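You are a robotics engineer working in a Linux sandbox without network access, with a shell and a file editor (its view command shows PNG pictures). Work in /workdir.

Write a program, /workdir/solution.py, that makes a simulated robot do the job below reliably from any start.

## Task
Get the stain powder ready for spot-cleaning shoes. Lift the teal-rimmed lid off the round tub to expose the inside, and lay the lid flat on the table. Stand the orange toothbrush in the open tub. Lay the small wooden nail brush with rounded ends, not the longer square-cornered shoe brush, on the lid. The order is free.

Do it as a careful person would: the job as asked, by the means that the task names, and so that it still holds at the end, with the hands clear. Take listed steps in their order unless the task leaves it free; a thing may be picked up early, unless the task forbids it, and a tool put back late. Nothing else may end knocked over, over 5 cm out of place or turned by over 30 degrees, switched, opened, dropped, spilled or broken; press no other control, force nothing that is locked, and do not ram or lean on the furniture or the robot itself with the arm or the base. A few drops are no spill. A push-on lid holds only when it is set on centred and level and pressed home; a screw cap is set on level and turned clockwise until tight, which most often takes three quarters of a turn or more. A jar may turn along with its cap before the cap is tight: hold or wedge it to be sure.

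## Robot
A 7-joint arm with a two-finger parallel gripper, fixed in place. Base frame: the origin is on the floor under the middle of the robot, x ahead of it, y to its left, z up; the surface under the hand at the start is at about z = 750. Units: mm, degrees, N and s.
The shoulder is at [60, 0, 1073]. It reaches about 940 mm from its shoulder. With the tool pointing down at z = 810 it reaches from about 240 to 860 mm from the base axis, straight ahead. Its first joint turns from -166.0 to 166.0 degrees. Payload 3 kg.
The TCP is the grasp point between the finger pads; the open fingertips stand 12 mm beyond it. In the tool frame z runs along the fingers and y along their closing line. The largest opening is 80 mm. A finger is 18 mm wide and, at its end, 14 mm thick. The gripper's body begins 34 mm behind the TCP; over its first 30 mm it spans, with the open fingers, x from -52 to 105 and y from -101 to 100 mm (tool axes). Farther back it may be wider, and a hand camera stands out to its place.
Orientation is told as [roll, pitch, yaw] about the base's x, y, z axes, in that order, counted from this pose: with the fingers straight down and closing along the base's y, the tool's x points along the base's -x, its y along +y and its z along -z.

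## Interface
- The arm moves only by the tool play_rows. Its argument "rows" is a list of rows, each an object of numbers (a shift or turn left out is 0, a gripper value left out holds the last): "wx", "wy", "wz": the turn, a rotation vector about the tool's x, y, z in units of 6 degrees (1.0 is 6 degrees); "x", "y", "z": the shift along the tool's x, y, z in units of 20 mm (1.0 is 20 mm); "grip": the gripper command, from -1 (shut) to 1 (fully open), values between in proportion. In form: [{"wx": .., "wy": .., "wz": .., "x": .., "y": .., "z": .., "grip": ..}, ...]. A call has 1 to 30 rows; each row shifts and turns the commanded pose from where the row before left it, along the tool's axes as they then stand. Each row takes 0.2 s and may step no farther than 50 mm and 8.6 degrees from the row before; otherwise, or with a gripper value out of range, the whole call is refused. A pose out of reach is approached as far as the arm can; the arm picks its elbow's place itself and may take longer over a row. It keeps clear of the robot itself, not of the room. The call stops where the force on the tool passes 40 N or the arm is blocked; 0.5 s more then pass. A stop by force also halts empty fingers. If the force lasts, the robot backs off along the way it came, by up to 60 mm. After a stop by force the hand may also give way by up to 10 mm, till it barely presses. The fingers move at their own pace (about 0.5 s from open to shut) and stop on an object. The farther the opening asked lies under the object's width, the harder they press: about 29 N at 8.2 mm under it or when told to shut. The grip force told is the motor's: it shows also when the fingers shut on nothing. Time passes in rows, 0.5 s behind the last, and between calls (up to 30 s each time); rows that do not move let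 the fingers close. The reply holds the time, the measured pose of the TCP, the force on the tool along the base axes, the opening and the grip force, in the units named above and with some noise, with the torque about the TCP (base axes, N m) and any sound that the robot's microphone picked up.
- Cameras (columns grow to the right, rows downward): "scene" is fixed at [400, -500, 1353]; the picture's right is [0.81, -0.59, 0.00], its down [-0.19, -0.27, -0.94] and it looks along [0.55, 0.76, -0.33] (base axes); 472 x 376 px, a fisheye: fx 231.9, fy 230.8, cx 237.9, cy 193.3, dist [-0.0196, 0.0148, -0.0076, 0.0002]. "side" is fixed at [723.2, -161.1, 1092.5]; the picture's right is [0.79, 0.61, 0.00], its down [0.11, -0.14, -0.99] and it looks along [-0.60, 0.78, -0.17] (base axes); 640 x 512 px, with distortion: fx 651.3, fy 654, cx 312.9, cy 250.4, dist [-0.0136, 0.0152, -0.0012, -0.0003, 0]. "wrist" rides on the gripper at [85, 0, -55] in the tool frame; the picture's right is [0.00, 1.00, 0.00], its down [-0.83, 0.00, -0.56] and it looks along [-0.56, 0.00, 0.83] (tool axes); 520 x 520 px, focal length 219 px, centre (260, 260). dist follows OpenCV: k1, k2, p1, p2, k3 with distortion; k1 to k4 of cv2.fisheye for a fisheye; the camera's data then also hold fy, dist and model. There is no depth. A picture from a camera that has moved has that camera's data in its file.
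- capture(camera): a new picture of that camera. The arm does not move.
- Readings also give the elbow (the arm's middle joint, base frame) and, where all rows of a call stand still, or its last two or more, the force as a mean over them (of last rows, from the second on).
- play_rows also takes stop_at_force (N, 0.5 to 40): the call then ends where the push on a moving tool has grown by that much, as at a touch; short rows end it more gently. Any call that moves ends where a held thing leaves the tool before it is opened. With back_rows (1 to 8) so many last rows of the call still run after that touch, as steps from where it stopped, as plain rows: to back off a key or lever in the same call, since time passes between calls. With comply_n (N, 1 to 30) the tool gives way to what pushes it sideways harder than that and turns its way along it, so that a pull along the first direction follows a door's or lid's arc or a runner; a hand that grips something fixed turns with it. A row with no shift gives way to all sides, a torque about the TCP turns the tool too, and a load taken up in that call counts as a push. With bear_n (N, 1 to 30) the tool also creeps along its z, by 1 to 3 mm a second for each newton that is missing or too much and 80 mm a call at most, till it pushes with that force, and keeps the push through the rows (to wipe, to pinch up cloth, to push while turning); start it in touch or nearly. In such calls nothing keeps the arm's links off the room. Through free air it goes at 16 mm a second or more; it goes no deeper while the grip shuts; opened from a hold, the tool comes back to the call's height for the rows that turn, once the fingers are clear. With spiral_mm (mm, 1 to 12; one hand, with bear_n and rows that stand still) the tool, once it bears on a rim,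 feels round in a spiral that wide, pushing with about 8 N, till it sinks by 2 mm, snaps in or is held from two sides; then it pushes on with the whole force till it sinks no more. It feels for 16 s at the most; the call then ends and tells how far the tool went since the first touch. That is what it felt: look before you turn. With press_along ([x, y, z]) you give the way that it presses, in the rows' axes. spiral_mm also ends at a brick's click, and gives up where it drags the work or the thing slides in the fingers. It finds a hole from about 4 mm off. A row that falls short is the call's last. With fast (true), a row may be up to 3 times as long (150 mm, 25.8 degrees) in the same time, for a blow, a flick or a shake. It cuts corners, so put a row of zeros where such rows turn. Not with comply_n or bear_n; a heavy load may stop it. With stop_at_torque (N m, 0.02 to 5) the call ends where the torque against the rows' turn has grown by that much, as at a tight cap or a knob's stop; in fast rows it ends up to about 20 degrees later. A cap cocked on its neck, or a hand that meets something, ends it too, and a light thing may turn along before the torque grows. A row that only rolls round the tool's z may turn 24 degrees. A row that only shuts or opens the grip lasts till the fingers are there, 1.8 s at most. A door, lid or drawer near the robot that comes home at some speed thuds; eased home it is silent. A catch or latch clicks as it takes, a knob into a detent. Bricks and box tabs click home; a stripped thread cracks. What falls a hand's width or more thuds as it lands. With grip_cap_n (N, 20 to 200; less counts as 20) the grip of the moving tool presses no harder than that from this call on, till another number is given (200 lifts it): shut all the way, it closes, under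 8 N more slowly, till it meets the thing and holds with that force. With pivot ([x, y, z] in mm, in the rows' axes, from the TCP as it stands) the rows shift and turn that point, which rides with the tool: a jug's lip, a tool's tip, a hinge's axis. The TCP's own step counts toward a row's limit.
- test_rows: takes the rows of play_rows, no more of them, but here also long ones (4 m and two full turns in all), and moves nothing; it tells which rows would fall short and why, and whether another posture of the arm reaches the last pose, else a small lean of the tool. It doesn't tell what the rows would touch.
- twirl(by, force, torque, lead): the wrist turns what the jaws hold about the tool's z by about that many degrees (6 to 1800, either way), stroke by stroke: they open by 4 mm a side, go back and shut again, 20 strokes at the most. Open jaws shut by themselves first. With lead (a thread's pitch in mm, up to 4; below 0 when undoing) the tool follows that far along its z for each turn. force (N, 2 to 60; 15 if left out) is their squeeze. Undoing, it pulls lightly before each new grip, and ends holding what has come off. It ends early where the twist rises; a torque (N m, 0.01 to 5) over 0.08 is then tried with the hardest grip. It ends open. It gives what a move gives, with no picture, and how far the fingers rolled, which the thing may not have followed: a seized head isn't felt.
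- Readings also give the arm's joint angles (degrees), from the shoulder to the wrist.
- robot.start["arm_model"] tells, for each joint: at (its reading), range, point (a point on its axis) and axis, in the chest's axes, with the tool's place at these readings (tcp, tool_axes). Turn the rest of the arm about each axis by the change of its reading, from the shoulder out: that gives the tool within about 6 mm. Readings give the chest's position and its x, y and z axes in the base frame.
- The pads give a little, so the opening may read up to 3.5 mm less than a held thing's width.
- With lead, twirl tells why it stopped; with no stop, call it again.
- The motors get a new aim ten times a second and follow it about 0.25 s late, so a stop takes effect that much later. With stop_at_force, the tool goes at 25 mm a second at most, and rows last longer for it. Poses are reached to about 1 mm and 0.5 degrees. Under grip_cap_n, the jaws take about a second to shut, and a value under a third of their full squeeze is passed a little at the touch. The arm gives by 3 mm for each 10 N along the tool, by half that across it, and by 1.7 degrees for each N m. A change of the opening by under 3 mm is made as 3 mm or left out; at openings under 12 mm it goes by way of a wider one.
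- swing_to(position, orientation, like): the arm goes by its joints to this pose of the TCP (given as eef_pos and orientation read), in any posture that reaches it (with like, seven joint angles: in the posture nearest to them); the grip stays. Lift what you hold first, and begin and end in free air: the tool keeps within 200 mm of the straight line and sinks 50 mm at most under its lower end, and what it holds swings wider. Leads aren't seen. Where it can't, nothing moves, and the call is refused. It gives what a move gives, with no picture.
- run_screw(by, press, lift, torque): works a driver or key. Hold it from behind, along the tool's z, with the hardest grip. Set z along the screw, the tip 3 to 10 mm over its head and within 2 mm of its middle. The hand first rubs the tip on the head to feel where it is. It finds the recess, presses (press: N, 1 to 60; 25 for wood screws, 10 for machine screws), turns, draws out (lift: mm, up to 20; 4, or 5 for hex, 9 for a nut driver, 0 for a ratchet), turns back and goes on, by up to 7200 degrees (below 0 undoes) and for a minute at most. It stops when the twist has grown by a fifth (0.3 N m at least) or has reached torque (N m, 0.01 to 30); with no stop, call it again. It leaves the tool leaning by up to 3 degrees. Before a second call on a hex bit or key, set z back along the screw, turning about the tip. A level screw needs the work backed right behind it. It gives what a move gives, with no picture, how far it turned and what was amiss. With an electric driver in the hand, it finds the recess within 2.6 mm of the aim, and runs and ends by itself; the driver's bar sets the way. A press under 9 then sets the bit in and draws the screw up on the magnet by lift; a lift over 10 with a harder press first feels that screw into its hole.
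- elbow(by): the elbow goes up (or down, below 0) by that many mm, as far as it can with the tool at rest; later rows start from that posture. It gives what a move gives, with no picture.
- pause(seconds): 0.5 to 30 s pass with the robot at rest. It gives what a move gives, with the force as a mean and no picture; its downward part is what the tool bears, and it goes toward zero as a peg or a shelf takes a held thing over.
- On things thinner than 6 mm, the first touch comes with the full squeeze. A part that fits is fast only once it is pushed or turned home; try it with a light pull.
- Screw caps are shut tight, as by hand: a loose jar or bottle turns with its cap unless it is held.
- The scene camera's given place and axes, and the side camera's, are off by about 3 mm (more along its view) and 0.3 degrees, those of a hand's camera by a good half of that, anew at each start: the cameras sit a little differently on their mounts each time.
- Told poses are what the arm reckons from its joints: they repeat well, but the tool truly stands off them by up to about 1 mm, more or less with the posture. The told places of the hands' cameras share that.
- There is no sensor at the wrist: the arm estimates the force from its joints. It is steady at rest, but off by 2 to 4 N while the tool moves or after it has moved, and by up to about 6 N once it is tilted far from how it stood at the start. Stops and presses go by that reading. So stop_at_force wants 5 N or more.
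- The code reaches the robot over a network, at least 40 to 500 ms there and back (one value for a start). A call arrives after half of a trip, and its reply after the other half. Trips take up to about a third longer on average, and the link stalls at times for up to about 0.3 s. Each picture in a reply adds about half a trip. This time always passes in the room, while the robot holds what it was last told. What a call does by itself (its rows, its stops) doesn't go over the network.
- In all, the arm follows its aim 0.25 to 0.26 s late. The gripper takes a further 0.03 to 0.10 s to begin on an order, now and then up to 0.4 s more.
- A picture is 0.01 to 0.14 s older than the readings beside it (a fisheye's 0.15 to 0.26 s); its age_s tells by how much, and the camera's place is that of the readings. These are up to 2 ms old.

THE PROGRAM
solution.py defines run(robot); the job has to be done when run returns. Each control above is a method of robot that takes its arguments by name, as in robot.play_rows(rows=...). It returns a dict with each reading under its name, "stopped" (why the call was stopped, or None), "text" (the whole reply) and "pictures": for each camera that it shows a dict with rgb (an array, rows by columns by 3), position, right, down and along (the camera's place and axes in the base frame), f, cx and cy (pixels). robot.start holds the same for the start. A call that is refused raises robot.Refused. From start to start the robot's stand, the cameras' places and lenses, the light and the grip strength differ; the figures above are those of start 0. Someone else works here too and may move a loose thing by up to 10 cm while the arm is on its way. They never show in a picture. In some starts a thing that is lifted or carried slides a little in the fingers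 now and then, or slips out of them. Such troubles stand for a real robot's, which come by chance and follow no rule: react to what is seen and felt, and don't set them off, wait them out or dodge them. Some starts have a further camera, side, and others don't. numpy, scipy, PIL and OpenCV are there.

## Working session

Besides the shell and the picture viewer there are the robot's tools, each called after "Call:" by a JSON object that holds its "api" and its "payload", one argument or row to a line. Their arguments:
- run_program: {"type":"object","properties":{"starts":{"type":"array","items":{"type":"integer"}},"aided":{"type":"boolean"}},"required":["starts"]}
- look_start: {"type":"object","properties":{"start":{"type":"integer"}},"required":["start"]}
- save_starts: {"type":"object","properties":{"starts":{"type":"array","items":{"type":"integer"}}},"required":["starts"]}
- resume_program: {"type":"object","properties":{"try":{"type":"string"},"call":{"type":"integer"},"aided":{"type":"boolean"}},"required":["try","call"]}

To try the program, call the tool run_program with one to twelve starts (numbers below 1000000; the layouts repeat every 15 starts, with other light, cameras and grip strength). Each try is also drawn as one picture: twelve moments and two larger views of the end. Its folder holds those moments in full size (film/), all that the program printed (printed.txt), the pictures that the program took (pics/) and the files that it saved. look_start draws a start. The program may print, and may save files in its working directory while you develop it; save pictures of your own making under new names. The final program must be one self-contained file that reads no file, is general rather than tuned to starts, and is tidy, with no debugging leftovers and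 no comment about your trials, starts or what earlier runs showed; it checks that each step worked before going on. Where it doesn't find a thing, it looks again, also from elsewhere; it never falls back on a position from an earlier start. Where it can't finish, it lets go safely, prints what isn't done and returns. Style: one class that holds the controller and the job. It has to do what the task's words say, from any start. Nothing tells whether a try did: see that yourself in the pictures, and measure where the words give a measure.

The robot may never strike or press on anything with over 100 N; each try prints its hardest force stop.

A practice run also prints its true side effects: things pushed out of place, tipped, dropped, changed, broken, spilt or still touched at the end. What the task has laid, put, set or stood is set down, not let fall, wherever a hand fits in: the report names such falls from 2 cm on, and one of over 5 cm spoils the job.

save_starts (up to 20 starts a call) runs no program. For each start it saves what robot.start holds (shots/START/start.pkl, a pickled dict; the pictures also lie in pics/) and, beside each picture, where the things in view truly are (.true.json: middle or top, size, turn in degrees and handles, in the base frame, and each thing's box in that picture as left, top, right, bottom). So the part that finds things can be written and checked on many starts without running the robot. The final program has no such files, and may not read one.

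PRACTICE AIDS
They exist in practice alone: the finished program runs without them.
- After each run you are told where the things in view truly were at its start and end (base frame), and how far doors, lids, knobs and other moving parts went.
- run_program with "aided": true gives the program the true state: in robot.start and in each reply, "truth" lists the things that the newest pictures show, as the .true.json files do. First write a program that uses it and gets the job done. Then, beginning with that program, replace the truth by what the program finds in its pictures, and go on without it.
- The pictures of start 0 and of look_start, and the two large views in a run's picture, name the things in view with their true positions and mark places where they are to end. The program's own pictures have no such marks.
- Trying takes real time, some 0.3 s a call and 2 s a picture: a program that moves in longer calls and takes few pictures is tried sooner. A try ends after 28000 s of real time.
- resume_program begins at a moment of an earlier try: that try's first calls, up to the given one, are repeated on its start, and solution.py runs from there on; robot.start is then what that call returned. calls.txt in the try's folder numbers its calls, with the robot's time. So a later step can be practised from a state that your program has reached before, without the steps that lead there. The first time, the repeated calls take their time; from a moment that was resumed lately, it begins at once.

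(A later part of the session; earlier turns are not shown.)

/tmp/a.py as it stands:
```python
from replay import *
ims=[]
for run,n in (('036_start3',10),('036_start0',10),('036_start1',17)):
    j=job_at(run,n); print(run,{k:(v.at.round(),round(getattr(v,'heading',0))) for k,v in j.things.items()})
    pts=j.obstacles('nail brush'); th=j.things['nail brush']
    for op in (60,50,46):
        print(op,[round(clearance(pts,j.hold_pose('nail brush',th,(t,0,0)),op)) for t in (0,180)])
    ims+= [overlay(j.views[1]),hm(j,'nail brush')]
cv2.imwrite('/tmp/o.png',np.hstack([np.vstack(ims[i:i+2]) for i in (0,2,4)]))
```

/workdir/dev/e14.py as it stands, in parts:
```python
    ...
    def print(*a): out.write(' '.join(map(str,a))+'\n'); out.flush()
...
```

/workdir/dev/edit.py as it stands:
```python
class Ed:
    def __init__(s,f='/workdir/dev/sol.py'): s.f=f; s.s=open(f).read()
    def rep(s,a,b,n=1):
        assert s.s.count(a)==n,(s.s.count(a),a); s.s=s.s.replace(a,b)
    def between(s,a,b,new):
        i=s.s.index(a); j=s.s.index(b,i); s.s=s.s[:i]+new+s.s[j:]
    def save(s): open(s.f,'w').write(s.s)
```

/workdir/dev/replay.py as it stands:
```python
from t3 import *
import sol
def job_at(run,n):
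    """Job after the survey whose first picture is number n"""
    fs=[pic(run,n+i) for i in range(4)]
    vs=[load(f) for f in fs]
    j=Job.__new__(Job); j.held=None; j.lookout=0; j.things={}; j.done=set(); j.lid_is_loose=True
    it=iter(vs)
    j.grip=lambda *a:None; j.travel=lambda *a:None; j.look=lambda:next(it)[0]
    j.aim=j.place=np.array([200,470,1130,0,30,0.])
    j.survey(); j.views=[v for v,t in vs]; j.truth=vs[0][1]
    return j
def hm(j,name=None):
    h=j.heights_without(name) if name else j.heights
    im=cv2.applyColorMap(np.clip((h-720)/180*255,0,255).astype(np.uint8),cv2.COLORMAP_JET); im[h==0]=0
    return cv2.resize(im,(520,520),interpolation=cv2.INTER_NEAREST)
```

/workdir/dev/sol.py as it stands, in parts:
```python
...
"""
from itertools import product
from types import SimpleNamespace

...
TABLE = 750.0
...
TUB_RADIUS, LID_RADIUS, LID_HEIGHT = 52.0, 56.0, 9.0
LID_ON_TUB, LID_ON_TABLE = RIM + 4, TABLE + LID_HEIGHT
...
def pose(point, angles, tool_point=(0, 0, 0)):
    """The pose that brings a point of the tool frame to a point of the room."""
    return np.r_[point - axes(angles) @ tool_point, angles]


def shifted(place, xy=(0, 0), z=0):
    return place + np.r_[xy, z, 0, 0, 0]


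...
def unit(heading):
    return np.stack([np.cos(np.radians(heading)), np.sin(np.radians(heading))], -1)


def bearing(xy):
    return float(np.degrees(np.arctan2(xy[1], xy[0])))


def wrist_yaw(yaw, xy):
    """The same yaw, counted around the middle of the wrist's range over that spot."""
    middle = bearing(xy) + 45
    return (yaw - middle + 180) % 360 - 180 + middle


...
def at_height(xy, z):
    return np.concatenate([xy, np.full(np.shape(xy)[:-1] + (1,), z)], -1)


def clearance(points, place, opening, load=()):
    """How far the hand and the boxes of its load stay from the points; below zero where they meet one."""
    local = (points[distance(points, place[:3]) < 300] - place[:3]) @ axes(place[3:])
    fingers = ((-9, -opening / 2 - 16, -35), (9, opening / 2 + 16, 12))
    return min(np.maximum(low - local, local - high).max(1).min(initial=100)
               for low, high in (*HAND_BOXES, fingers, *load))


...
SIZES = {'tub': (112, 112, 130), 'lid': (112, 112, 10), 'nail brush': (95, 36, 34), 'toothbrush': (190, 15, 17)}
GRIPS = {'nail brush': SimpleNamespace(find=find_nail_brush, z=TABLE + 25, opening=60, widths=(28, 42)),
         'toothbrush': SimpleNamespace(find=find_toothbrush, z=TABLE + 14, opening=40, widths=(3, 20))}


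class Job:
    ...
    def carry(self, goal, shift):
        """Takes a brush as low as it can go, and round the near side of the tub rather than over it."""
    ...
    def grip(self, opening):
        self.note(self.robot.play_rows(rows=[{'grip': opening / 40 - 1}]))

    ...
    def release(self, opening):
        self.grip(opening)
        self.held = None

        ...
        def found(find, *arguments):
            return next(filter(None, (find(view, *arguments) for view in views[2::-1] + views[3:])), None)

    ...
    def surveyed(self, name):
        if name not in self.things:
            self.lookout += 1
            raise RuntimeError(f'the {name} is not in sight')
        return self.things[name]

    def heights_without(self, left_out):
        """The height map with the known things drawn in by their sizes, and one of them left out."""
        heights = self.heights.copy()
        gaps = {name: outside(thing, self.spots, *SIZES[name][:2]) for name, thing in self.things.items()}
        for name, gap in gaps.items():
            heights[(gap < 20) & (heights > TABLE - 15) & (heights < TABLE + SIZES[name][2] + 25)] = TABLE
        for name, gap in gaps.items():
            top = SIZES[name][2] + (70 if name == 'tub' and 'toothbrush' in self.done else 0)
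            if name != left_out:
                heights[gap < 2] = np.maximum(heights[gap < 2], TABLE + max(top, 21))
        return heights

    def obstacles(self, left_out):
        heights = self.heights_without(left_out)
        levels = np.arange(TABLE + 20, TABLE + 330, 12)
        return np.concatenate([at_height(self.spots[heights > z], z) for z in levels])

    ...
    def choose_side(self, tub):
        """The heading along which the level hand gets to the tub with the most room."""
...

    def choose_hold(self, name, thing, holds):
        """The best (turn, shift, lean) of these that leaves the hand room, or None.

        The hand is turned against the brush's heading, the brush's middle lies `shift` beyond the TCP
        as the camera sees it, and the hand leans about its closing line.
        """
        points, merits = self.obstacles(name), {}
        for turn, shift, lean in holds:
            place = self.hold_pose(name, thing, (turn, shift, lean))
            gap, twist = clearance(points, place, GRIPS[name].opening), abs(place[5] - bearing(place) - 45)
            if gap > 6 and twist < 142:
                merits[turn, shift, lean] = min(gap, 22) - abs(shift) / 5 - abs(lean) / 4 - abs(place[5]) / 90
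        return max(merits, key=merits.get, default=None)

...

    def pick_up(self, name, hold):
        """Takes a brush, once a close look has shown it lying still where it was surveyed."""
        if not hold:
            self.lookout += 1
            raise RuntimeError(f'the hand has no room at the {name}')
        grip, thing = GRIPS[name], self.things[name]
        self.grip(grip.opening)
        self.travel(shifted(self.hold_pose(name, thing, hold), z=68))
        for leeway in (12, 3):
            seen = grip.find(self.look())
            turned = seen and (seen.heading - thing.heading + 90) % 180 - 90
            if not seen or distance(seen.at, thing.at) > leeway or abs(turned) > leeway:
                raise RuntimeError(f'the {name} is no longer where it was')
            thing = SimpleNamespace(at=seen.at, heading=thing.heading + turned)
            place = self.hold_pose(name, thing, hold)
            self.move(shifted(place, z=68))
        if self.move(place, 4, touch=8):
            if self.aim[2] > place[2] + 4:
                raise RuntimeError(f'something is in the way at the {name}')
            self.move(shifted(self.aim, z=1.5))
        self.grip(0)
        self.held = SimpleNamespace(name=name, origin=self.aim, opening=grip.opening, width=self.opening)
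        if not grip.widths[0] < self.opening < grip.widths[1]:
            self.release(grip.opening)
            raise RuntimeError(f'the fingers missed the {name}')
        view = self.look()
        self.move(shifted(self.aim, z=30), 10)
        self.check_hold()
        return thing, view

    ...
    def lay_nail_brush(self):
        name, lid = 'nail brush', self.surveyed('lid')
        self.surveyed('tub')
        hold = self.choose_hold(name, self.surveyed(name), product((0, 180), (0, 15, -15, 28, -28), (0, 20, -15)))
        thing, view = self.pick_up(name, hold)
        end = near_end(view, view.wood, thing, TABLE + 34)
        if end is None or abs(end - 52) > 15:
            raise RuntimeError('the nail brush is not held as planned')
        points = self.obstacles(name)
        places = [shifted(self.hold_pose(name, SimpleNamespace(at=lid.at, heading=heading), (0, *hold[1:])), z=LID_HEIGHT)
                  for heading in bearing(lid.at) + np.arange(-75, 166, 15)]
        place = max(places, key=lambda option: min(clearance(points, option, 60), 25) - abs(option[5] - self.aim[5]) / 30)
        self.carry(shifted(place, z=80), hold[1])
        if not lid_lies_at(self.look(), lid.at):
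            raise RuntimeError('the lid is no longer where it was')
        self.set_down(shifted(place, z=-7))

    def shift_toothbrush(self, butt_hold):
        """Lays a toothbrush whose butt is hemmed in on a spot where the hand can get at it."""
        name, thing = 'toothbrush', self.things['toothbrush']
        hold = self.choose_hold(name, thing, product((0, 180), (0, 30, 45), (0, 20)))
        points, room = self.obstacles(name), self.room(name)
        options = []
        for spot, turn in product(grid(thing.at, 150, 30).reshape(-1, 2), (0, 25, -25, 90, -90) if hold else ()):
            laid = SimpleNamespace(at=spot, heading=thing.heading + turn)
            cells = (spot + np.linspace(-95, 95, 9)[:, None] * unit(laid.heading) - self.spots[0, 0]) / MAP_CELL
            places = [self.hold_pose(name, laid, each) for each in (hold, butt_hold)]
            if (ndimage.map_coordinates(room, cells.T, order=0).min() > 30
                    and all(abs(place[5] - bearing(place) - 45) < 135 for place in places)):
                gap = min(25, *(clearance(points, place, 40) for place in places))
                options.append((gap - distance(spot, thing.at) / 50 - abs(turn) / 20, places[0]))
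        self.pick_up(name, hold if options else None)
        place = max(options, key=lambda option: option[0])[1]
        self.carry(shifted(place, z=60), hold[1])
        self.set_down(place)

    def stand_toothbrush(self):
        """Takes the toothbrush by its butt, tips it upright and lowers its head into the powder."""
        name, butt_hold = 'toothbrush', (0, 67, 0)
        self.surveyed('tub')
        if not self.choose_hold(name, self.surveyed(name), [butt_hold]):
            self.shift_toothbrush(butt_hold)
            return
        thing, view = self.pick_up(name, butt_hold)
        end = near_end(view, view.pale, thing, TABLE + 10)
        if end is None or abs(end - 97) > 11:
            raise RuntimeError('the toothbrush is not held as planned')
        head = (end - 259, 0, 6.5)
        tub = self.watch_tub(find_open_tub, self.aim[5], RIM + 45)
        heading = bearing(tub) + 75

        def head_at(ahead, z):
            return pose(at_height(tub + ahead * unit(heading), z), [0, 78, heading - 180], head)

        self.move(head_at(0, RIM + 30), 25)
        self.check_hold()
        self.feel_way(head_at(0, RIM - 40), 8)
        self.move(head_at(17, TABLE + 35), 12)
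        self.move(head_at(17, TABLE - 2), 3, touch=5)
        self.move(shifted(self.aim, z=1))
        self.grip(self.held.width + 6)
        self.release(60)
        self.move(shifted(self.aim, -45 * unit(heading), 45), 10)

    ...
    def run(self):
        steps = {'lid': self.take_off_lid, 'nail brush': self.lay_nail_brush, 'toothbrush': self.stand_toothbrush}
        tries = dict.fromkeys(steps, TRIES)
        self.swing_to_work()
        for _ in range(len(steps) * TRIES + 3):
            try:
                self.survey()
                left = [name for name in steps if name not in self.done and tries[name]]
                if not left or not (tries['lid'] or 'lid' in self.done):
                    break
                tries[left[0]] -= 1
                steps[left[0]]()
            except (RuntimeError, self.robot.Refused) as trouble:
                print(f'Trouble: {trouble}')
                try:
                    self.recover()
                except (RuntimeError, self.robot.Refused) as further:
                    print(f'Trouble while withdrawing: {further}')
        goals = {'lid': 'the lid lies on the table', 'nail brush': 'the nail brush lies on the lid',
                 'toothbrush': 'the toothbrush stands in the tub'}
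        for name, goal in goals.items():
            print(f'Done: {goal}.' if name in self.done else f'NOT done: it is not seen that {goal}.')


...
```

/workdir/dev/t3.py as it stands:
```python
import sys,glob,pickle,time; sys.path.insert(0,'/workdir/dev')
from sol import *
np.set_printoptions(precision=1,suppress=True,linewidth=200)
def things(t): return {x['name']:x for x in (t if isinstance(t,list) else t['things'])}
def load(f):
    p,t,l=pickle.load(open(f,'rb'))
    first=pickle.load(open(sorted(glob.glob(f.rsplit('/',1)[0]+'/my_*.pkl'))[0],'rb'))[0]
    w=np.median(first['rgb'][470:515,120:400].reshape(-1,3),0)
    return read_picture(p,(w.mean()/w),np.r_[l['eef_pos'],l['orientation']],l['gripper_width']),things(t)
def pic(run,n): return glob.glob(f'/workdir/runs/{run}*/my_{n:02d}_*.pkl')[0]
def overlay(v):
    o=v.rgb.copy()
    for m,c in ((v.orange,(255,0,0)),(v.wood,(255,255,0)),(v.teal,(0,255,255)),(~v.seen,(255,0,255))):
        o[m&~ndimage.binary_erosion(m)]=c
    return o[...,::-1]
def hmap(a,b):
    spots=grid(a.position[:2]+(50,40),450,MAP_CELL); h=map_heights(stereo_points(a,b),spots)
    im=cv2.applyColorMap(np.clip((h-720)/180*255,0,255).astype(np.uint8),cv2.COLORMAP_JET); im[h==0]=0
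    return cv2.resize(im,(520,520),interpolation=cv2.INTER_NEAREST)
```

```bash
cd /workdir/dev && cp /tmp/a.py a.py && python a.py
```

```text
036_start3 {'tub': (array([178., 571.]), 0), 'lid': (array([103., 432.]), 0), 'nail brush': (array([389., 500.]), 2), 'toothbrush': (array([381., 448.]), -1)}
60 [-2, -2]
50 [3, 3]
46 [5, 5]
036_start0 {'tub': (array([175., 572.]), 0), 'lid': (array([ 70., 446.]), 0), 'nail brush': (array([303., 497.]), 5), 'toothbrush': (array([378., 449.]), -1)}
60 [-7, -7]
50 [-3, -3]
46 [-1, -1]
036_start1 {'tub': (array([181., 572.]), 0), 'toothbrush': (array([382., 452.]), 0)}Traceback (most recent call last):
  File "/workdir/dev/a.py", line 5, in <module>
    pts=j.obstacles('nail brush'); th=j.things['nail brush']
                                      ~~~~~~~~^^^^^^^^^^^^^^
KeyError: 'nail brush'
```

```bash
cd /workdir/dev && sed -i "s#runs/{run}\*/my_#runs/{run}/my_#" t3.py && python a.py
```

```text
036_start3 {'tub': (array([178., 571.]), 0), 'lid': (array([103., 432.]), 0), 'nail brush': (array([389., 500.]), 2), 'toothbrush': (array([381., 448.]), -1)}
60 [-2, -2]
50 [3, 3]
46 [5, 5]
036_start0 {'tub': (array([175., 572.]), 0), 'lid': (array([ 70., 446.]), 0), 'nail brush': (array([303., 497.]), 5), 'toothbrush': (array([378., 449.]), -1)}
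60 [-7, -7]
50 [-3, -3]
46 [-1, -1]
036_start1 {'tub': (array([173., 520.]), 0), 'lid': (array([ 85., 386.]), 0), 'nail brush': (array([301., 451.]), 2), 'toothbrush': (array([379., 395.]), -2)}
60 [-1, -1]
50 [3, 4]
46 [3, 6]
```

View /tmp/o.png

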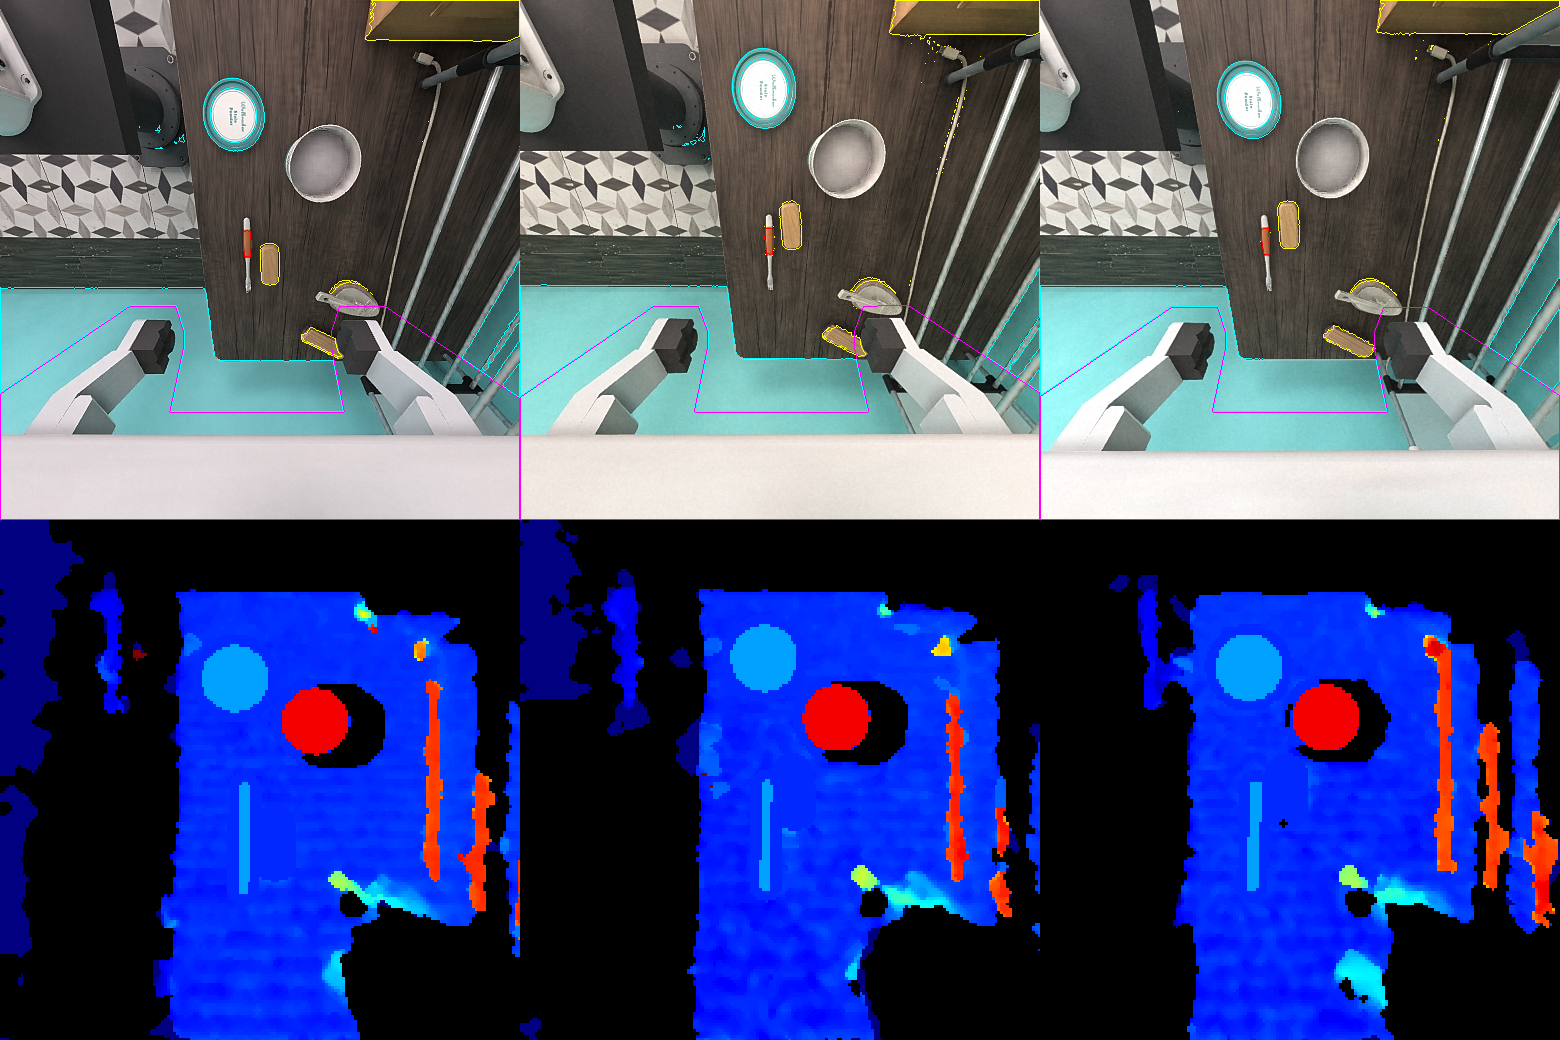

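```bash
cd /workdir/dev && cp sol.py sol_v1.py && cat > e.py <<'EOF'
from edit import Ed
e=Ed()
e.rep("from itertools import product\n","from collections import namedtuple\nfrom itertools import product\n")
e.rep("((-9, -opening / 2 - 16, -35), (9, opening / 2 + 16, 12))","((-9, -opening / 2 - 15, -35), (9, opening / 2 + 15, 12))")
e.rep("""z=TABLE + 25, opening=60, widths=(28, 42)),
         'toothbrush': SimpleNamespace(find=find_toothbrush, z=TABLE + 14, opening=40, widths=(3, 20))}
""","""z=TABLE + 25, openings=(60, 48), widths=(28, 42)),
         'toothbrush': SimpleNamespace(find=find_toothbrush, z=TABLE + 14, openings=(40, 28), widths=(3, 20))}
# The hand is turned against the brush's heading and leans about its closing line; the brush's middle
# lies `shift` beyond the TCP as the camera sees it.
Hold = namedtuple('Hold', 'turn shift lean opening')
BUTT_HOLD = Hold(0, 67, 0, 40)
""")
e.rep("heights[gap < 2] = np.maximum(heights[gap < 2], TABLE + max(top, 21))","heights[gap < 0] = np.maximum(heights[gap < 0], TABLE + max(top, 21))")
e.between("    def choose_hold(","    def pick_up(",'''    def choose_hold(self, name, turns, shifts, leans):
        """The best hold of these that leaves the hand room, or None."""
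        thing, points, merits = self.surveyed(name), self.obstacles(name), {}
        for hold in map(Hold._make, product(turns, shifts, leans, GRIPS[name].openings)):
            place = self.hold_pose(name, thing, hold)
            gap, twist = clearance(points, place, hold.opening), abs(place[5] - bearing(place) - 45)
            if gap > 6 and twist < 142:
                merits[hold] = (min(gap, 18) + hold.opening / 4
                                - abs(hold.shift) / 3 - abs(hold.lean) / 4 - abs(place[5]) / 90)
        return max(merits, key=merits.get, default=None)

    @staticmethod
    def hold_pose(name, thing, hold):
        yaw = wrist_yaw(thing.heading + hold.turn, thing.at)
        point = at_height(thing.at - hold.shift * unit(yaw), GRIPS[name].z + abs(hold.lean) / 8)
        return pose(point, [0, hold.lean, yaw])

''')
e.rep("        self.grip(grip.opening)\n","        self.grip(hold.opening)\n")
e.rep("opening=grip.opening, width","opening=hold.opening, width")
e.rep("            self.release(grip.opening)\n","            self.release(hold.opening)\n")
e.rep("self.choose_hold(name, self.surveyed(name), product((0, 180), (0, 15, -15, 28, -28), (0, 20, -15)))","self.choose_hold(name, (0, 180), (0, 12, -12, 25, -25), (0, 20, -15))")
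e.rep("""        places = [shifted(self.hold_pose(name, SimpleNamespace(at=lid.at, heading=heading), (0, *hold[1:])), z=LID_HEIGHT)
                  for heading in bearing(lid.at) + np.arange(-75, 166, 15)]
""","""        places = [self.hold_pose(name, SimpleNamespace(at=lid.at, heading=heading), hold._replace(turn=0))
                  for heading in bearing(lid.at) + np.arange(-75, 166, 15)]
        places = [shifted(place, z=LID_HEIGHT) for place in places]
""")
e.rep("self.carry(shifted(place, z=80), hold[1])","self.carry(shifted(place, z=80), hold.shift)")
e.rep("def shift_toothbrush(self, butt_hold):","def shift_toothbrush(self):")
e.rep("self.choose_hold(name, thing, product((0, 180), (0, 30, 45), (0, 20)))","self.choose_hold(name, (0, 180), (0, 30, 45), (0, 20))")
e.rep("for each in (hold, butt_hold)]","for each in (hold, BUTT_HOLD)]")
e.rep("self.carry(shifted(place, z=60), hold[1])","self.carry(shifted(place, z=60), hold.shift)")
e.rep("""        name, butt_hold = 'toothbrush', (0, 67, 0)
        self.surveyed('tub')
        if not self.choose_hold(name, self.surveyed(name), [butt_hold]):
            self.shift_toothbrush(butt_hold)
            return
        thing, view = self.pick_up(name, butt_hold)
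""","""        name = 'toothbrush'
        self.surveyed('tub')
        hold = self.choose_hold(name, [BUTT_HOLD.turn], [BUTT_HOLD.shift], [BUTT_HOLD.lean])
        if not hold:
            self.shift_toothbrush()
            return
        thing, view = self.pick_up(name, hold)
""")
e.rep("""                tries[left[0]] -= 1
                steps[left[0]]()
""","""                # After the lid the brushes take turns, as one may lie in the other's way.
                name = 'lid' if 'lid' in left else max(left, key=tries.get)
                tries[name] -= 1
                steps[name]()
""")
e.save()
EOF
python e.py && cat > a.py <<'EOF'
from replay import *
for run,n in (('036_start3',10),('036_start0',10),('036_start1',17),('036_start2',5),('036_start7',5),('036_start15',5)):
    j=job_at(run,n); print(run,{k:(v.at.round(),round(getattr(v,'heading',0))) for k,v in j.things.items()})
    print('  ',j.choose_hold('nail brush',(0, 180), (0, 12, -12, 25, -25), (0, 20, -15)), j.choose_hold('toothbrush',[0],[67],[0]),j.choose_hold('toothbrush',(0, 180), (0, 30, 45), (0, 20)))
EOF
python a.py
```

```text
036_start3 {'tub': (array([178., 571.]), 0), 'lid': (array([103., 432.]), 0), 'nail brush': (array([389., 500.]), 2), 'toothbrush': (array([381., 448.]), -1)}
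   Hold(turn=0, shift=0, lean=0, opening=48) Hold(turn=0, shift=67, lean=0, opening=40) Hold(turn=0, shift=0, lean=0, opening=28)
036_start0 {'tub': (array([175., 572.]), 0), 'lid': (array([ 70., 446.]), 0), 'nail brush': (array([303., 497.]), 5), 'toothbrush': (array([378., 449.]), -1)}
   None None Hold(turn=0, shift=0, lean=0, opening=40)
036_start1 {'tub': (array([173., 520.]), 0), 'lid': (array([ 85., 386.]), 0), 'nail brush': (array([301., 451.]), 2), 'toothbrush': (array([379., 395.]), -2)}
   Hold(turn=0, shift=-12, lean=0, opening=48) Hold(turn=0, shift=67, lean=0, opening=28) Hold(turn=0, shift=0, lean=0, opening=40)
036_start2 {'tub': (array([117., 572.]), 0), 'lid': (array([ 19., 448.]), 0), 'nail brush': (array([305., 578.]), 1), 'toothbrush': (array([324., 448.]), 0)}
   Hold(turn=0, shift=0, lean=0, opening=60) Hold(turn=0, shift=67, lean=0, opening=40) Hold(turn=0, shift=0, lean=0, opening=40)
036_start7 {'tub': (array([176., 520.]), 0), 'lid': (array([ 86., 385.]), 0), 'nail brush': (array([361., 527.]), 0), 'toothbrush': (array([380., 396.]), -1)}
   Hold(turn=0, shift=0, lean=0, opening=60) Hold(turn=0, shift=67, lean=0, opening=40) Hold(turn=0, shift=0, lean=0, opening=40)
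036_start15 {'tub': (array([180., 571.]), 0), 'lid': (array([ 75., 444.]), 0), 'nail brush': (array([360., 578.]), 2), 'toothbrush': (array([381., 449.]), -2)}
   Hold(turn=0, shift=0, lean=0, opening=60) Hold(turn=0, shift=67, lean=0, opening=40) Hold(turn=0, shift=0, lean=0, opening=40)
```

```bash
cd /workdir/dev && cat > e.py <<'EOF'
from edit import Ed
e=Ed()
e.rep("lid, tub = (None, closed_tub) if closed_tub else (found(find_lid, LID_ON_TABLE), found(find_open_tub))","lid, tub = closed_tub or found(find_lid, LID_ON_TABLE), closed_tub or found(find_open_tub)")
e.rep("checks = {'lid': lid and tub,","checks = {'lid': lid and tub and not closed_tub,")
e.rep("""        tub = self.surveyed('tub').at
        heading = self.choose_side(tub)""","""        self.surveyed('lid')
        tub = self.surveyed('tub').at
        heading = self.choose_side(tub)""")
e.save()
EOF
python e.py && cd .. && cat dev/sol.py dev/harness.py > solution.py
```

```text
(no output)
```

Call:
{"api": "run_program", "payload": {
  "starts": [0,1,3,4,5,6,8,9,10,11],
  "aided": true
}}

```text
start 0: the program ran to its end; ended at 175 s after 128 calls; force stops 0; side effects: none; picture: runs/037_start0/film.png
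truly, at the start (base frame, mm): stain powder tub middle [180.0, 570.0, 813.0], turned 0.0 degrees; toothbrush middle [380.0, 450.0, 758.0], turned 0.0 degrees; nail brush middle [360.0, 580.0, 767.0], turned 0.0 degrees; lid middle [180.0, 570.0, 874.0], turned 0.0 degrees
truly, at the end (base frame, mm): stain powder tub middle [173.0, 573.0, 813.0], turned 1.0 degrees; toothbrush middle [145.0, 590.0, 848.0], turned -33.0 degrees; nail brush middle [100.0, 429.0, 776.0], turned 2.0 degrees; lid middle [99.0, 430.0, 755.0], turned 1.0 degrees
truly, parts that move: scrubber handle turns from 0 (shut) to 80 (open) degrees: 14.9 at the start, 14.9 to 14.9 on the way, 14.9 at the end; right box flap turns from -255 (shut) to 0 (open) degrees: 0.1 at the start, 0.1 to 0.1 on the way, 0.1 at the end; front box flap turns from -245 (shut) to 0 (open) degrees: 0.1 at the start, 0.1 to 0.1 on the way, 0.1 at the end
Trouble: the toothbrush is no longer where it was
Done: the lid lies on the table.
Done: the nail brush lies on the lid.
Done: the toothbrush stands in the tub.

start 1: the program ran to its end; ended at 184 s after 114 calls; force stops 0; side effects: none; picture: runs/037_start1/film.png
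truly, at the start (base frame, mm): stain powder tub middle [180.0, 520.0, 813.0], turned 0.0 degrees; toothbrush middle [380.0, 400.0, 758.0], turned 0.0 degrees; nail brush middle [360.0, 530.0, 767.0], turned 0.0 degrees; lid middle [180.0, 520.0, 874.0], turned 0.0 degrees; front box flap middle [-185.0, 580.0, 954.0], turned to 0.1 degrees (shut -245.0, open 0.0); tan sandal middle [-73.0, 759.0, 971.0], turned 71.0 degrees; right box flap middle [4.0, 794.0, 955.0], turned to 0.1 degrees (shut -255.0, open 0.0); navy deck shoe middle [-113.0, 730.0, 870.0], turned 87.0 degrees
truly, at the end (base frame, mm): stain powder tub middle [174.0, 522.0, 813.0], turned 0.0 degrees; toothbrush middle [146.0, 540.0, 848.0], turned -33.0 degrees; nail brush middle [68.0, 400.0, 776.0], turned 5.0 degrees; lid middle [71.0, 402.0, 755.0], turned 0.0 degrees; right box flap middle [4.0, 794.0, 955.0], turned to 0.1 degrees (shut -255.0, open 0.0); shoe rack middle [381.0, 846.0, 1148.0], turned 0.0 degrees; black trainer middle [303.0, 874.0, 1282.0], turned 0.0 degrees; scrubber handle middle [471.0, 611.0, 803.0], turned to 14.9 degrees (shut 0.0, open 80.0); front box flap middle [-185.0, 580.0, 954.0], turned to 0.1 degrees (shut -245.0, open 0.0); tan sandal middle [-73.0, 759.0, 971.0], turned 71.0 degrees
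truly, parts that move: front box flap turns from -245 (shut) to 0 (open) degrees: 0.1 at the start, 0.1 to 0.1 on the way, 0.1 at the end; right box flap turns from -255 (shut) to 0 (open) degrees: 0.1 at the start, 0.1 to 0.1 on the way, 0.1 at the end; scrubber handle turns from 0 (shut) to 80 (open) degrees: 14.9 at the start, 14.9 to 14.9 on the way, 14.9 at the end
Done: the lid lies on the table.
Done: the nail brush lies on the lid.
Done: the toothbrush stands in the tub.

start 3: the program ran to its end; ended at 209 s after 134 calls; force stops 0; side effects: none; picture: runs/037_start3/film.png
truly, at the start (base frame, mm): stain powder tub middle [180.0, 570.0, 813.0], turned 0.0 degrees; toothbrush middle [380.0, 450.0, 758.0], turned 0.0 degrees; nail brush middle [360.0, 580.0, 767.0], turned 0.0 degrees; lid middle [180.0, 570.0, 874.0], turned 0.0 degrees
truly, at the end (base frame, mm): stain powder tub middle [175.0, 573.0, 813.0], turned 0.0 degrees; toothbrush middle [147.0, 591.0, 848.0], turned -30.0 degrees; nail brush middle [70.0, 450.0, 776.0], turned 7.0 degrees; lid middle [67.0, 449.0, 755.0], turned 0.0 degrees
truly, parts that move: scrubber handle turns from 0 (shut) to 80 (open) degrees: 14.9 at the start, 14.9 to 14.9 on the way, 14.9 at the end; right box flap turns from -255 (shut) to 0 (open) degrees: 0.1 at the start, 0.1 to 0.1 on the way, 0.1 at the end; front box flap turns from -245 (shut) to 0 (open) degrees: 0.1 at the start, 0.1 to 0.1 on the way, 0.1 at the end
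Trouble: the fingers missed the toothbrush
Done: the lid lies on the table.
Done: the nail brush lies on the lid.
Done: the toothbrush stands in the tub.

start 4: the program ran to its end; ended at 214 s after 157 calls; force stops 0; side effects: none; picture: runs/037_start4/film.png
truly, at the start (base frame, mm): stain powder tub middle [180.0, 520.0, 813.0], turned 0.0 degrees; toothbrush middle [380.0, 400.0, 758.0], turned 0.0 degrees; nail brush middle [360.0, 530.0, 767.0], turned 0.0 degrees; lid middle [180.0, 520.0, 874.0], turned 0.0 degrees
truly, at the end (base frame, mm): stain powder tub middle [169.0, 524.0, 813.0], turned -5.0 degrees; toothbrush middle [140.0, 542.0, 848.0], turned -32.0 degrees; nail brush middle [53.0, 404.0, 776.0], turned 8.0 degrees; lid middle [54.0, 402.0, 755.0], turned -4.0 degrees; right box flap middle [4.0, 794.0, 955.0], turned to 0.1 degrees (shut -255.0, open 0.0); shoe rack middle [381.0, 846.0, 1148.0], turned 0.0 degrees; black trainer middle [303.0, 874.0, 1282.0], turned 0.0 degrees; front box flap middle [-185.0, 580.0, 954.0], turned to 0.1 degrees (shut -245.0, open 0.0); scrubber handle middle [471.0, 611.0, 803.0], turned to 14.9 degrees (shut 0.0, open 80.0); tan sandal middle [-73.0, 759.0, 971.0], turned 71.0 degrees
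truly, parts that move: scrubber handle turns from 0 (shut) to 80 (open) degrees: 14.9 at the start, 14.9 to 14.9 on the way, 14.9 at the end; right box flap turns from -255 (shut) to 0 (open) degrees: 0.1 at the start, 0.1 to 0.1 on the way, 0.1 at the end; front box flap turns from -245 (shut) to 0 (open) degrees: 0.1 at the start, 0.1 to 0.1 on the way, 0.1 at the end
Trouble: stopped in row 1: the held thing left the tool; the commanded
Trouble: the fingers missed the toothbrush
Done: the lid lies on the table.
Done: the nail brush lies on the lid.
Done: the toothbrush stands in the tub.

start 5: the program ran to its end; ended at 202 s after 133 calls; force stops 0; side effects: none; picture: runs/037_start5/film.png
truly, at the start (base frame, mm): stain powder tub middle [130.0, 570.0, 813.0], turned 0.0 degrees; toothbrush middle [330.0, 450.0, 758.0], turned 0.0 degrees; nail brush middle [310.0, 580.0, 767.0], turned 0.0 degrees; lid middle [130.0, 570.0, 874.0], turned 0.0 degrees; front box flap middle [-235.0, 630.0, 954.0], turned to 0.1 degrees (shut -245.0, open 0.0)
truly, at the end (base frame, mm): stain powder tub middle [126.0, 572.0, 813.0], turned 0.0 degrees; toothbrush middle [96.0, 587.0, 848.0], turned -28.0 degrees; nail brush middle [59.0, 430.0, 776.0], turned 7.0 degrees; lid middle [56.0, 431.0, 755.0], turned 0.0 degrees; scrubber handle middle [421.0, 661.0, 803.0], turned to 14.9 degrees (shut 0.0, open 80.0)
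truly, parts that move: front box flap turns from -245 (shut) to 0 (open) degrees: 0.1 at the start, 0.1 to 0.1 on the way, 0.1 at the end; scrubber handle turns from 0 (shut) to 80 (open) degrees: 14.9 at the start, 14.9 to 14.9 on the way, 14.9 at the end; right box flap turns from -255 (shut) to 0 (open) degrees: 0.1 at the start, 0.1 to 0.1 on the way, 0.1 at the end
Trouble: the nail brush is no longer where it was
Done: the lid lies on the table.
Done: the nail brush lies on the lid.
Done: the toothbrush stands in the tub.

start 6: the program ran to its end; ended at 380 s after 283 calls; force stops 0; side effects: none; picture: runs/037_start6/film.png
truly, at the start (base frame, mm): stain powder tub middle [180.0, 570.0, 813.0], turned 0.0 degrees; toothbrush middle [380.0, 450.0, 758.0], turned 0.0 degrees; nail brush middle [360.0, 580.0, 767.0], turned 0.0 degrees; lid middle [180.0, 570.0, 874.0], turned 0.0 degrees
truly, at the end (base frame, mm): stain powder tub middle [175.0, 572.0, 813.0], turned 1.0 degrees; toothbrush middle [147.0, 590.0, 848.0], turned -30.0 degrees; nail brush middle [68.0, 445.0, 776.0], turned 7.0 degrees; lid middle [70.0, 446.0, 755.0], turned 0.0 degrees
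truly, parts that move: scrubber handle turns from 0 (shut) to 80 (open) degrees: 14.9 at the start, 14.9 to 14.9 on the way, 14.9 at the end; right box flap turns from -255 (shut) to 0 (open) degrees: 0.1 at the start, 0.1 to 0.1 on the way, 0.1 at the end; front box flap turns from -245 (shut) to 0 (open) degrees: 0.1 at the start, 0.1 to 0.1 on the way, 0.1 at the end
Trouble: the nail brush is no longer where it was
Trouble: the hand has no room at the nail brush
Trouble: the hand has no room at the nail brush
Trouble: stopped in row 15: the arm was blocked; the commanded pose is
Trouble while withdrawing: the arm fell short of its aim
Trouble: the arm fell short of its aim
Trouble while withdrawing: the arm fell short of its aim
Trouble: the nail brush is not held as planned
Trouble: the arm fell short of its aim
Trouble while withdrawing: the arm fell short of its aim
Trouble: the arm fell short of its aim
Trouble while withdrawing: the arm fell short of its aim
Trouble: the arm fell short of its aim
Trouble while withdrawing: the arm fell short of its aim
Trouble: the arm fell short of its aim
Trouble while withdrawing: the arm fell short of its aim
Trouble: the arm fell short of its aim
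Trouble while withdrawing: the arm fell short of its aim
Trouble: the arm fell short of its aim
Trouble while withdrawing: the arm fell short of its aim
Trouble: the arm fell short of its aim
Trouble while withdrawing: the arm fell short of its aim
Done: the lid lies on the table.
Done: the nail brush lies on the lid.
NOT done: it is not seen that the toothbrush stands in the tub.

start 8: the program ran to its end; ended at 419 s after 357 calls; force stops 0; side effects: sandal was pushed out of place; scrubber handle was changed; nail brush was dropped, not set down; nail brush was let fall 7 cm into its place; picture: runs/037_start8/film.png
truly, at the start (base frame, mm): stain powder tub middle [130.0, 570.0, 813.0], turned 0.0 degrees; toothbrush middle [330.0, 450.0, 758.0], turned 0.0 degrees; nail brush middle [310.0, 580.0, 767.0], turned 0.0 degrees; lid middle [130.0, 570.0, 874.0], turned 0.0 degrees; front box flap middle [-235.0, 630.0, 954.0], turned to 0.1 degrees (shut -245.0, open 0.0); tan sandal middle [-123.0, 809.0, 971.0], turned 71.0 degrees; red trainer middle [-238.0, 854.0, 943.0], turned 76.0 degrees; navy deck shoe middle [-345.0, 772.0, 879.0], turned -85.0 degrees; right box flap middle [-46.0, 844.0, 955.0], turned to 0.1 degrees (shut -255.0, open 0.0); cardboard box middle [-237.0, 836.0, 894.0], turned 0.0 degrees; black trainer middle [-278.0, 877.0, 1009.0], turned 78.0 degrees
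truly, at the end (base frame, mm): stain powder tub middle [118.0, 574.0, 813.0], turned -1.0 degrees; toothbrush middle [90.0, 589.0, 847.0], turned -27.0 degrees; nail brush middle [355.0, 696.0, 767.0], turned -56.0 degrees; lid middle [40.0, 447.0, 755.0], turned -2.0 degrees; scrubber handle middle [437.0, 660.0, 791.0], turned to 5.7 degrees (shut 0.0, open 80.0)
truly, parts that move: front box flap turns from -245 (shut) to 0 (open) degrees: 0.1 at the start, 0.1 to 0.2 on the way, 0.2 at the end; right box flap turns from -255 (shut) to 0 (open) degrees: 0.1 at the start, 0.1 to 3 on the way, 3 at the end; scrubber handle turns from 0 (shut) to 80 (open) degrees: 14.9 at the start, 5.7 to 14.9 on the way, 5.7 at the end; back box flap turns from -95 (shut) to 0 (open) degrees: 0.1 at the start, -0 to 0.1 on the way, -0 at the end
anned
Trouble: stopped in row 5: the held thing left the tool; the commanded
Trouble: the nail brush is not in sight
Trouble: the nail brush is not in sight
Trouble: stopped in row 2: the arm was blocked; the commanded pose is 
Trouble while withdrawing: the arm fell short of its aim
Trouble: stopped in row 2: the arm was blocked; the commanded pose is 
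Trouble while withdrawing: the arm fell short of its aim
Trouble: the hand has no room at the toothbrush
Trouble: the toothbrush is not in sight
Trouble: the nail brush is not in sight
Trouble: the arm fell short of its aim
Trouble while withdrawing: the arm fell short of its aim
Trouble: the arm fell short of its aim
Trouble while withdrawing: the arm fell short of its aim
Trouble: the arm fell short of its aim
Trouble while withdrawing: the arm fell short of its aim
Trouble: the arm fell short of its aim
Trouble while withdrawing: the arm fell short of its aim
Trouble: the arm fell short of its aim
Trouble while withdrawing: the arm fell short of its aim
Trouble: the arm fell short of its aim
Trouble while withdrawing: the arm fell short of its aim
Trouble: the arm fell short of its aim
Trouble while withdrawing: the arm fell short of its aim
Trouble: the arm fell short of its aim
Trouble while withdrawing: the arm fell short of its aim
Trouble: the arm fell short of its aim
Trouble while withdrawing: the arm fell short of its aim
Trouble: the arm fell short of its aim
Trouble while withdrawing: the arm fell short of its aim
Trouble: the arm fell short of its aim
Trouble while withdrawing: the arm fell short of its aim
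Trouble: the arm fell short of its aim
Trouble while withdrawing: the arm fell short of its aim
Trouble: the arm fell short of its aim
Trouble while withdrawing: the arm fell short of its aim
Trouble: the arm fell short of its aim
Trouble while withdrawing: the arm fell short of its aim
Trouble: the arm fell short of its aim
Trouble while withdrawing: the arm fell short of its aim
Trouble: the arm fell short of its aim
Trouble while withdrawing: the arm fell short of its aim
Trouble: the arm fell short of its aim
Trouble while withdrawing: the arm fell short of its aim
Trouble: the arm fell short of its aim
Trouble while withdrawing: the arm fell short of its aim
Trouble: the arm fell short of its aim
Trouble while withdrawing: the arm fell short of its aim
Done: the lid lies on the table.
NOT done: it is not seen that the nail brush lies on the lid.
Done: the toothbrush stands in the tub.

start 9: the program ran to its end; ended at 221 s after 135 calls; force stops 0; side effects: none; picture: runs/037_start9/film.png
truly, at the start (base frame, mm): stain powder tub middle [130.0, 570.0, 813.0], turned 0.0 degrees; toothbrush middle [330.0, 450.0, 758.0], turned 0.0 degrees; nail brush middle [310.0, 580.0, 767.0], turned 0.0 degrees; lid middle [130.0, 570.0, 874.0], turned 0.0 degrees; front box flap middle [-235.0, 630.0, 954.0], turned to 0.1 degrees (shut -245.0, open 0.0)
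truly, at the end (base frame, mm): stain powder tub middle [126.0, 572.0, 813.0], turned 1.0 degrees; toothbrush middle [98.0, 589.0, 848.0], turned -29.0 degrees; nail brush middle [54.0, 428.0, 776.0], turned 8.0 degrees; lid middle [54.0, 429.0, 755.0], turned -1.0 degrees; scrubber handle middle [421.0, 661.0, 803.0], turned to 14.9 degrees (shut 0.0, open 80.0)
truly, parts that move: front box flap turns from -245 (shut) to 0 (open) degrees: 0.1 at the start, 0.1 to 0.1 on the way, 0.1 at the end; scrubber handle turns from 0 (shut) to 80 (open) degrees: 14.9 at the start, 14.9 to 14.9 on the way, 14.9 at the end; right box flap turns from -255 (shut) to 0 (open) degrees: 0.1 at the start, 0.1 to 0.1 on the way, 0.1 at the end
Trouble: the fingers missed the nail brush
Done: the lid lies on the table.
Done: the nail brush lies on the lid.
Done: the toothbrush stands in the tub.

start 10: the program ran to its end; ended at 147 s after 113 calls; force stops 0; side effects: none; picture: runs/037_start10/film.png
truly, at the start (base frame, mm): stain powder tub middle [130.0, 570.0, 813.0], turned 0.0 degrees; toothbrush middle [330.0, 450.0, 758.0], turned 0.0 degrees; nail brush middle [310.0, 580.0, 767.0], turned 0.0 degrees; lid middle [130.0, 570.0, 874.0], turned 0.0 degrees; front box flap middle [-235.0, 630.0, 954.0], turned to 0.1 degrees (shut -245.0, open 0.0); tan sandal middle [-123.0, 809.0, 971.0], turned 71.0 degrees; right box flap middle [-46.0, 844.0, 955.0], turned to 0.1 degrees (shut -255.0, open 0.0)
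truly, at the end (base frame, mm): stain powder tub middle [124.0, 573.0, 813.0], turned 1.0 degrees; toothbrush middle [93.0, 587.0, 848.0], turned -26.0 degrees; nail brush middle [43.0, 444.0, 776.0], turned 9.0 degrees; lid middle [43.0, 445.0, 755.0], turned -1.0 degrees; scrubber handle middle [421.0, 661.0, 803.0], turned to 14.9 degrees (shut 0.0, open 80.0)
truly, parts that move: front box flap turns from -245 (shut) to 0 (open) degrees: 0.1 at the start, 0.1 to 0.1 on the way, 0.1 at the end; right box flap turns from -255 (shut) to 0 (open) degrees: 0.1 at the start, 0.1 to 0.1 on the way, 0.1 at the end; scrubber handle turns from 0 (shut) to 80 (open) degrees: 14.9 at the start, 14.9 to 14.9 on the way, 14.9 at the end
Done: the lid lies on the table.
Done: the nail brush lies on the lid.
Done: the toothbrush stands in the tub.

start 11: the program ran to its end; ended at 181 s after 113 calls; force stops 0; side effects: none; picture: runs/037_start11/film.png
truly, at the start (base frame, mm): stain powder tub middle [130.0, 570.0, 813.0], turned 0.0 degrees; toothbrush middle [330.0, 450.0, 758.0], turned 0.0 degrees; nail brush middle [310.0, 580.0, 767.0], turned 0.0 degrees; lid middle [130.0, 570.0, 874.0], turned 0.0 degrees; front box flap middle [-235.0, 630.0, 954.0], turned to 0.1 degrees (shut -245.0, open 0.0)
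truly, at the end (base frame, mm): stain powder tub middle [125.0, 572.0, 813.0], turned 0.0 degrees; toothbrush middle [96.0, 590.0, 848.0], turned -31.0 degrees; nail brush middle [39.0, 450.0, 776.0], turned 10.0 degrees; lid middle [37.0, 445.0, 755.0], turned -3.0 degrees; scrubber handle middle [421.0, 661.0, 803.0], turned to 14.9 degrees (shut 0.0, open 80.0)
truly, parts that move: front box flap turns from -245 (shut) to 0 (open) degrees: 0.1 at the start, 0.1 to 0.1 on the way, 0.1 at the end; scrubber handle turns from 0 (shut) to 80 (open) degrees: 14.9 at the start, 14.9 to 14.9 on the way, 14.9 at the end; right box flap turns from -255 (shut) to 0 (open) degrees: 0.1 at the start, 0.1 to 0.1 on the way, 0.1 at the end
Done: the lid lies on the table.
Done: the nail brush lies on the lid.
Done: the toothbrush stands in the tub.
```

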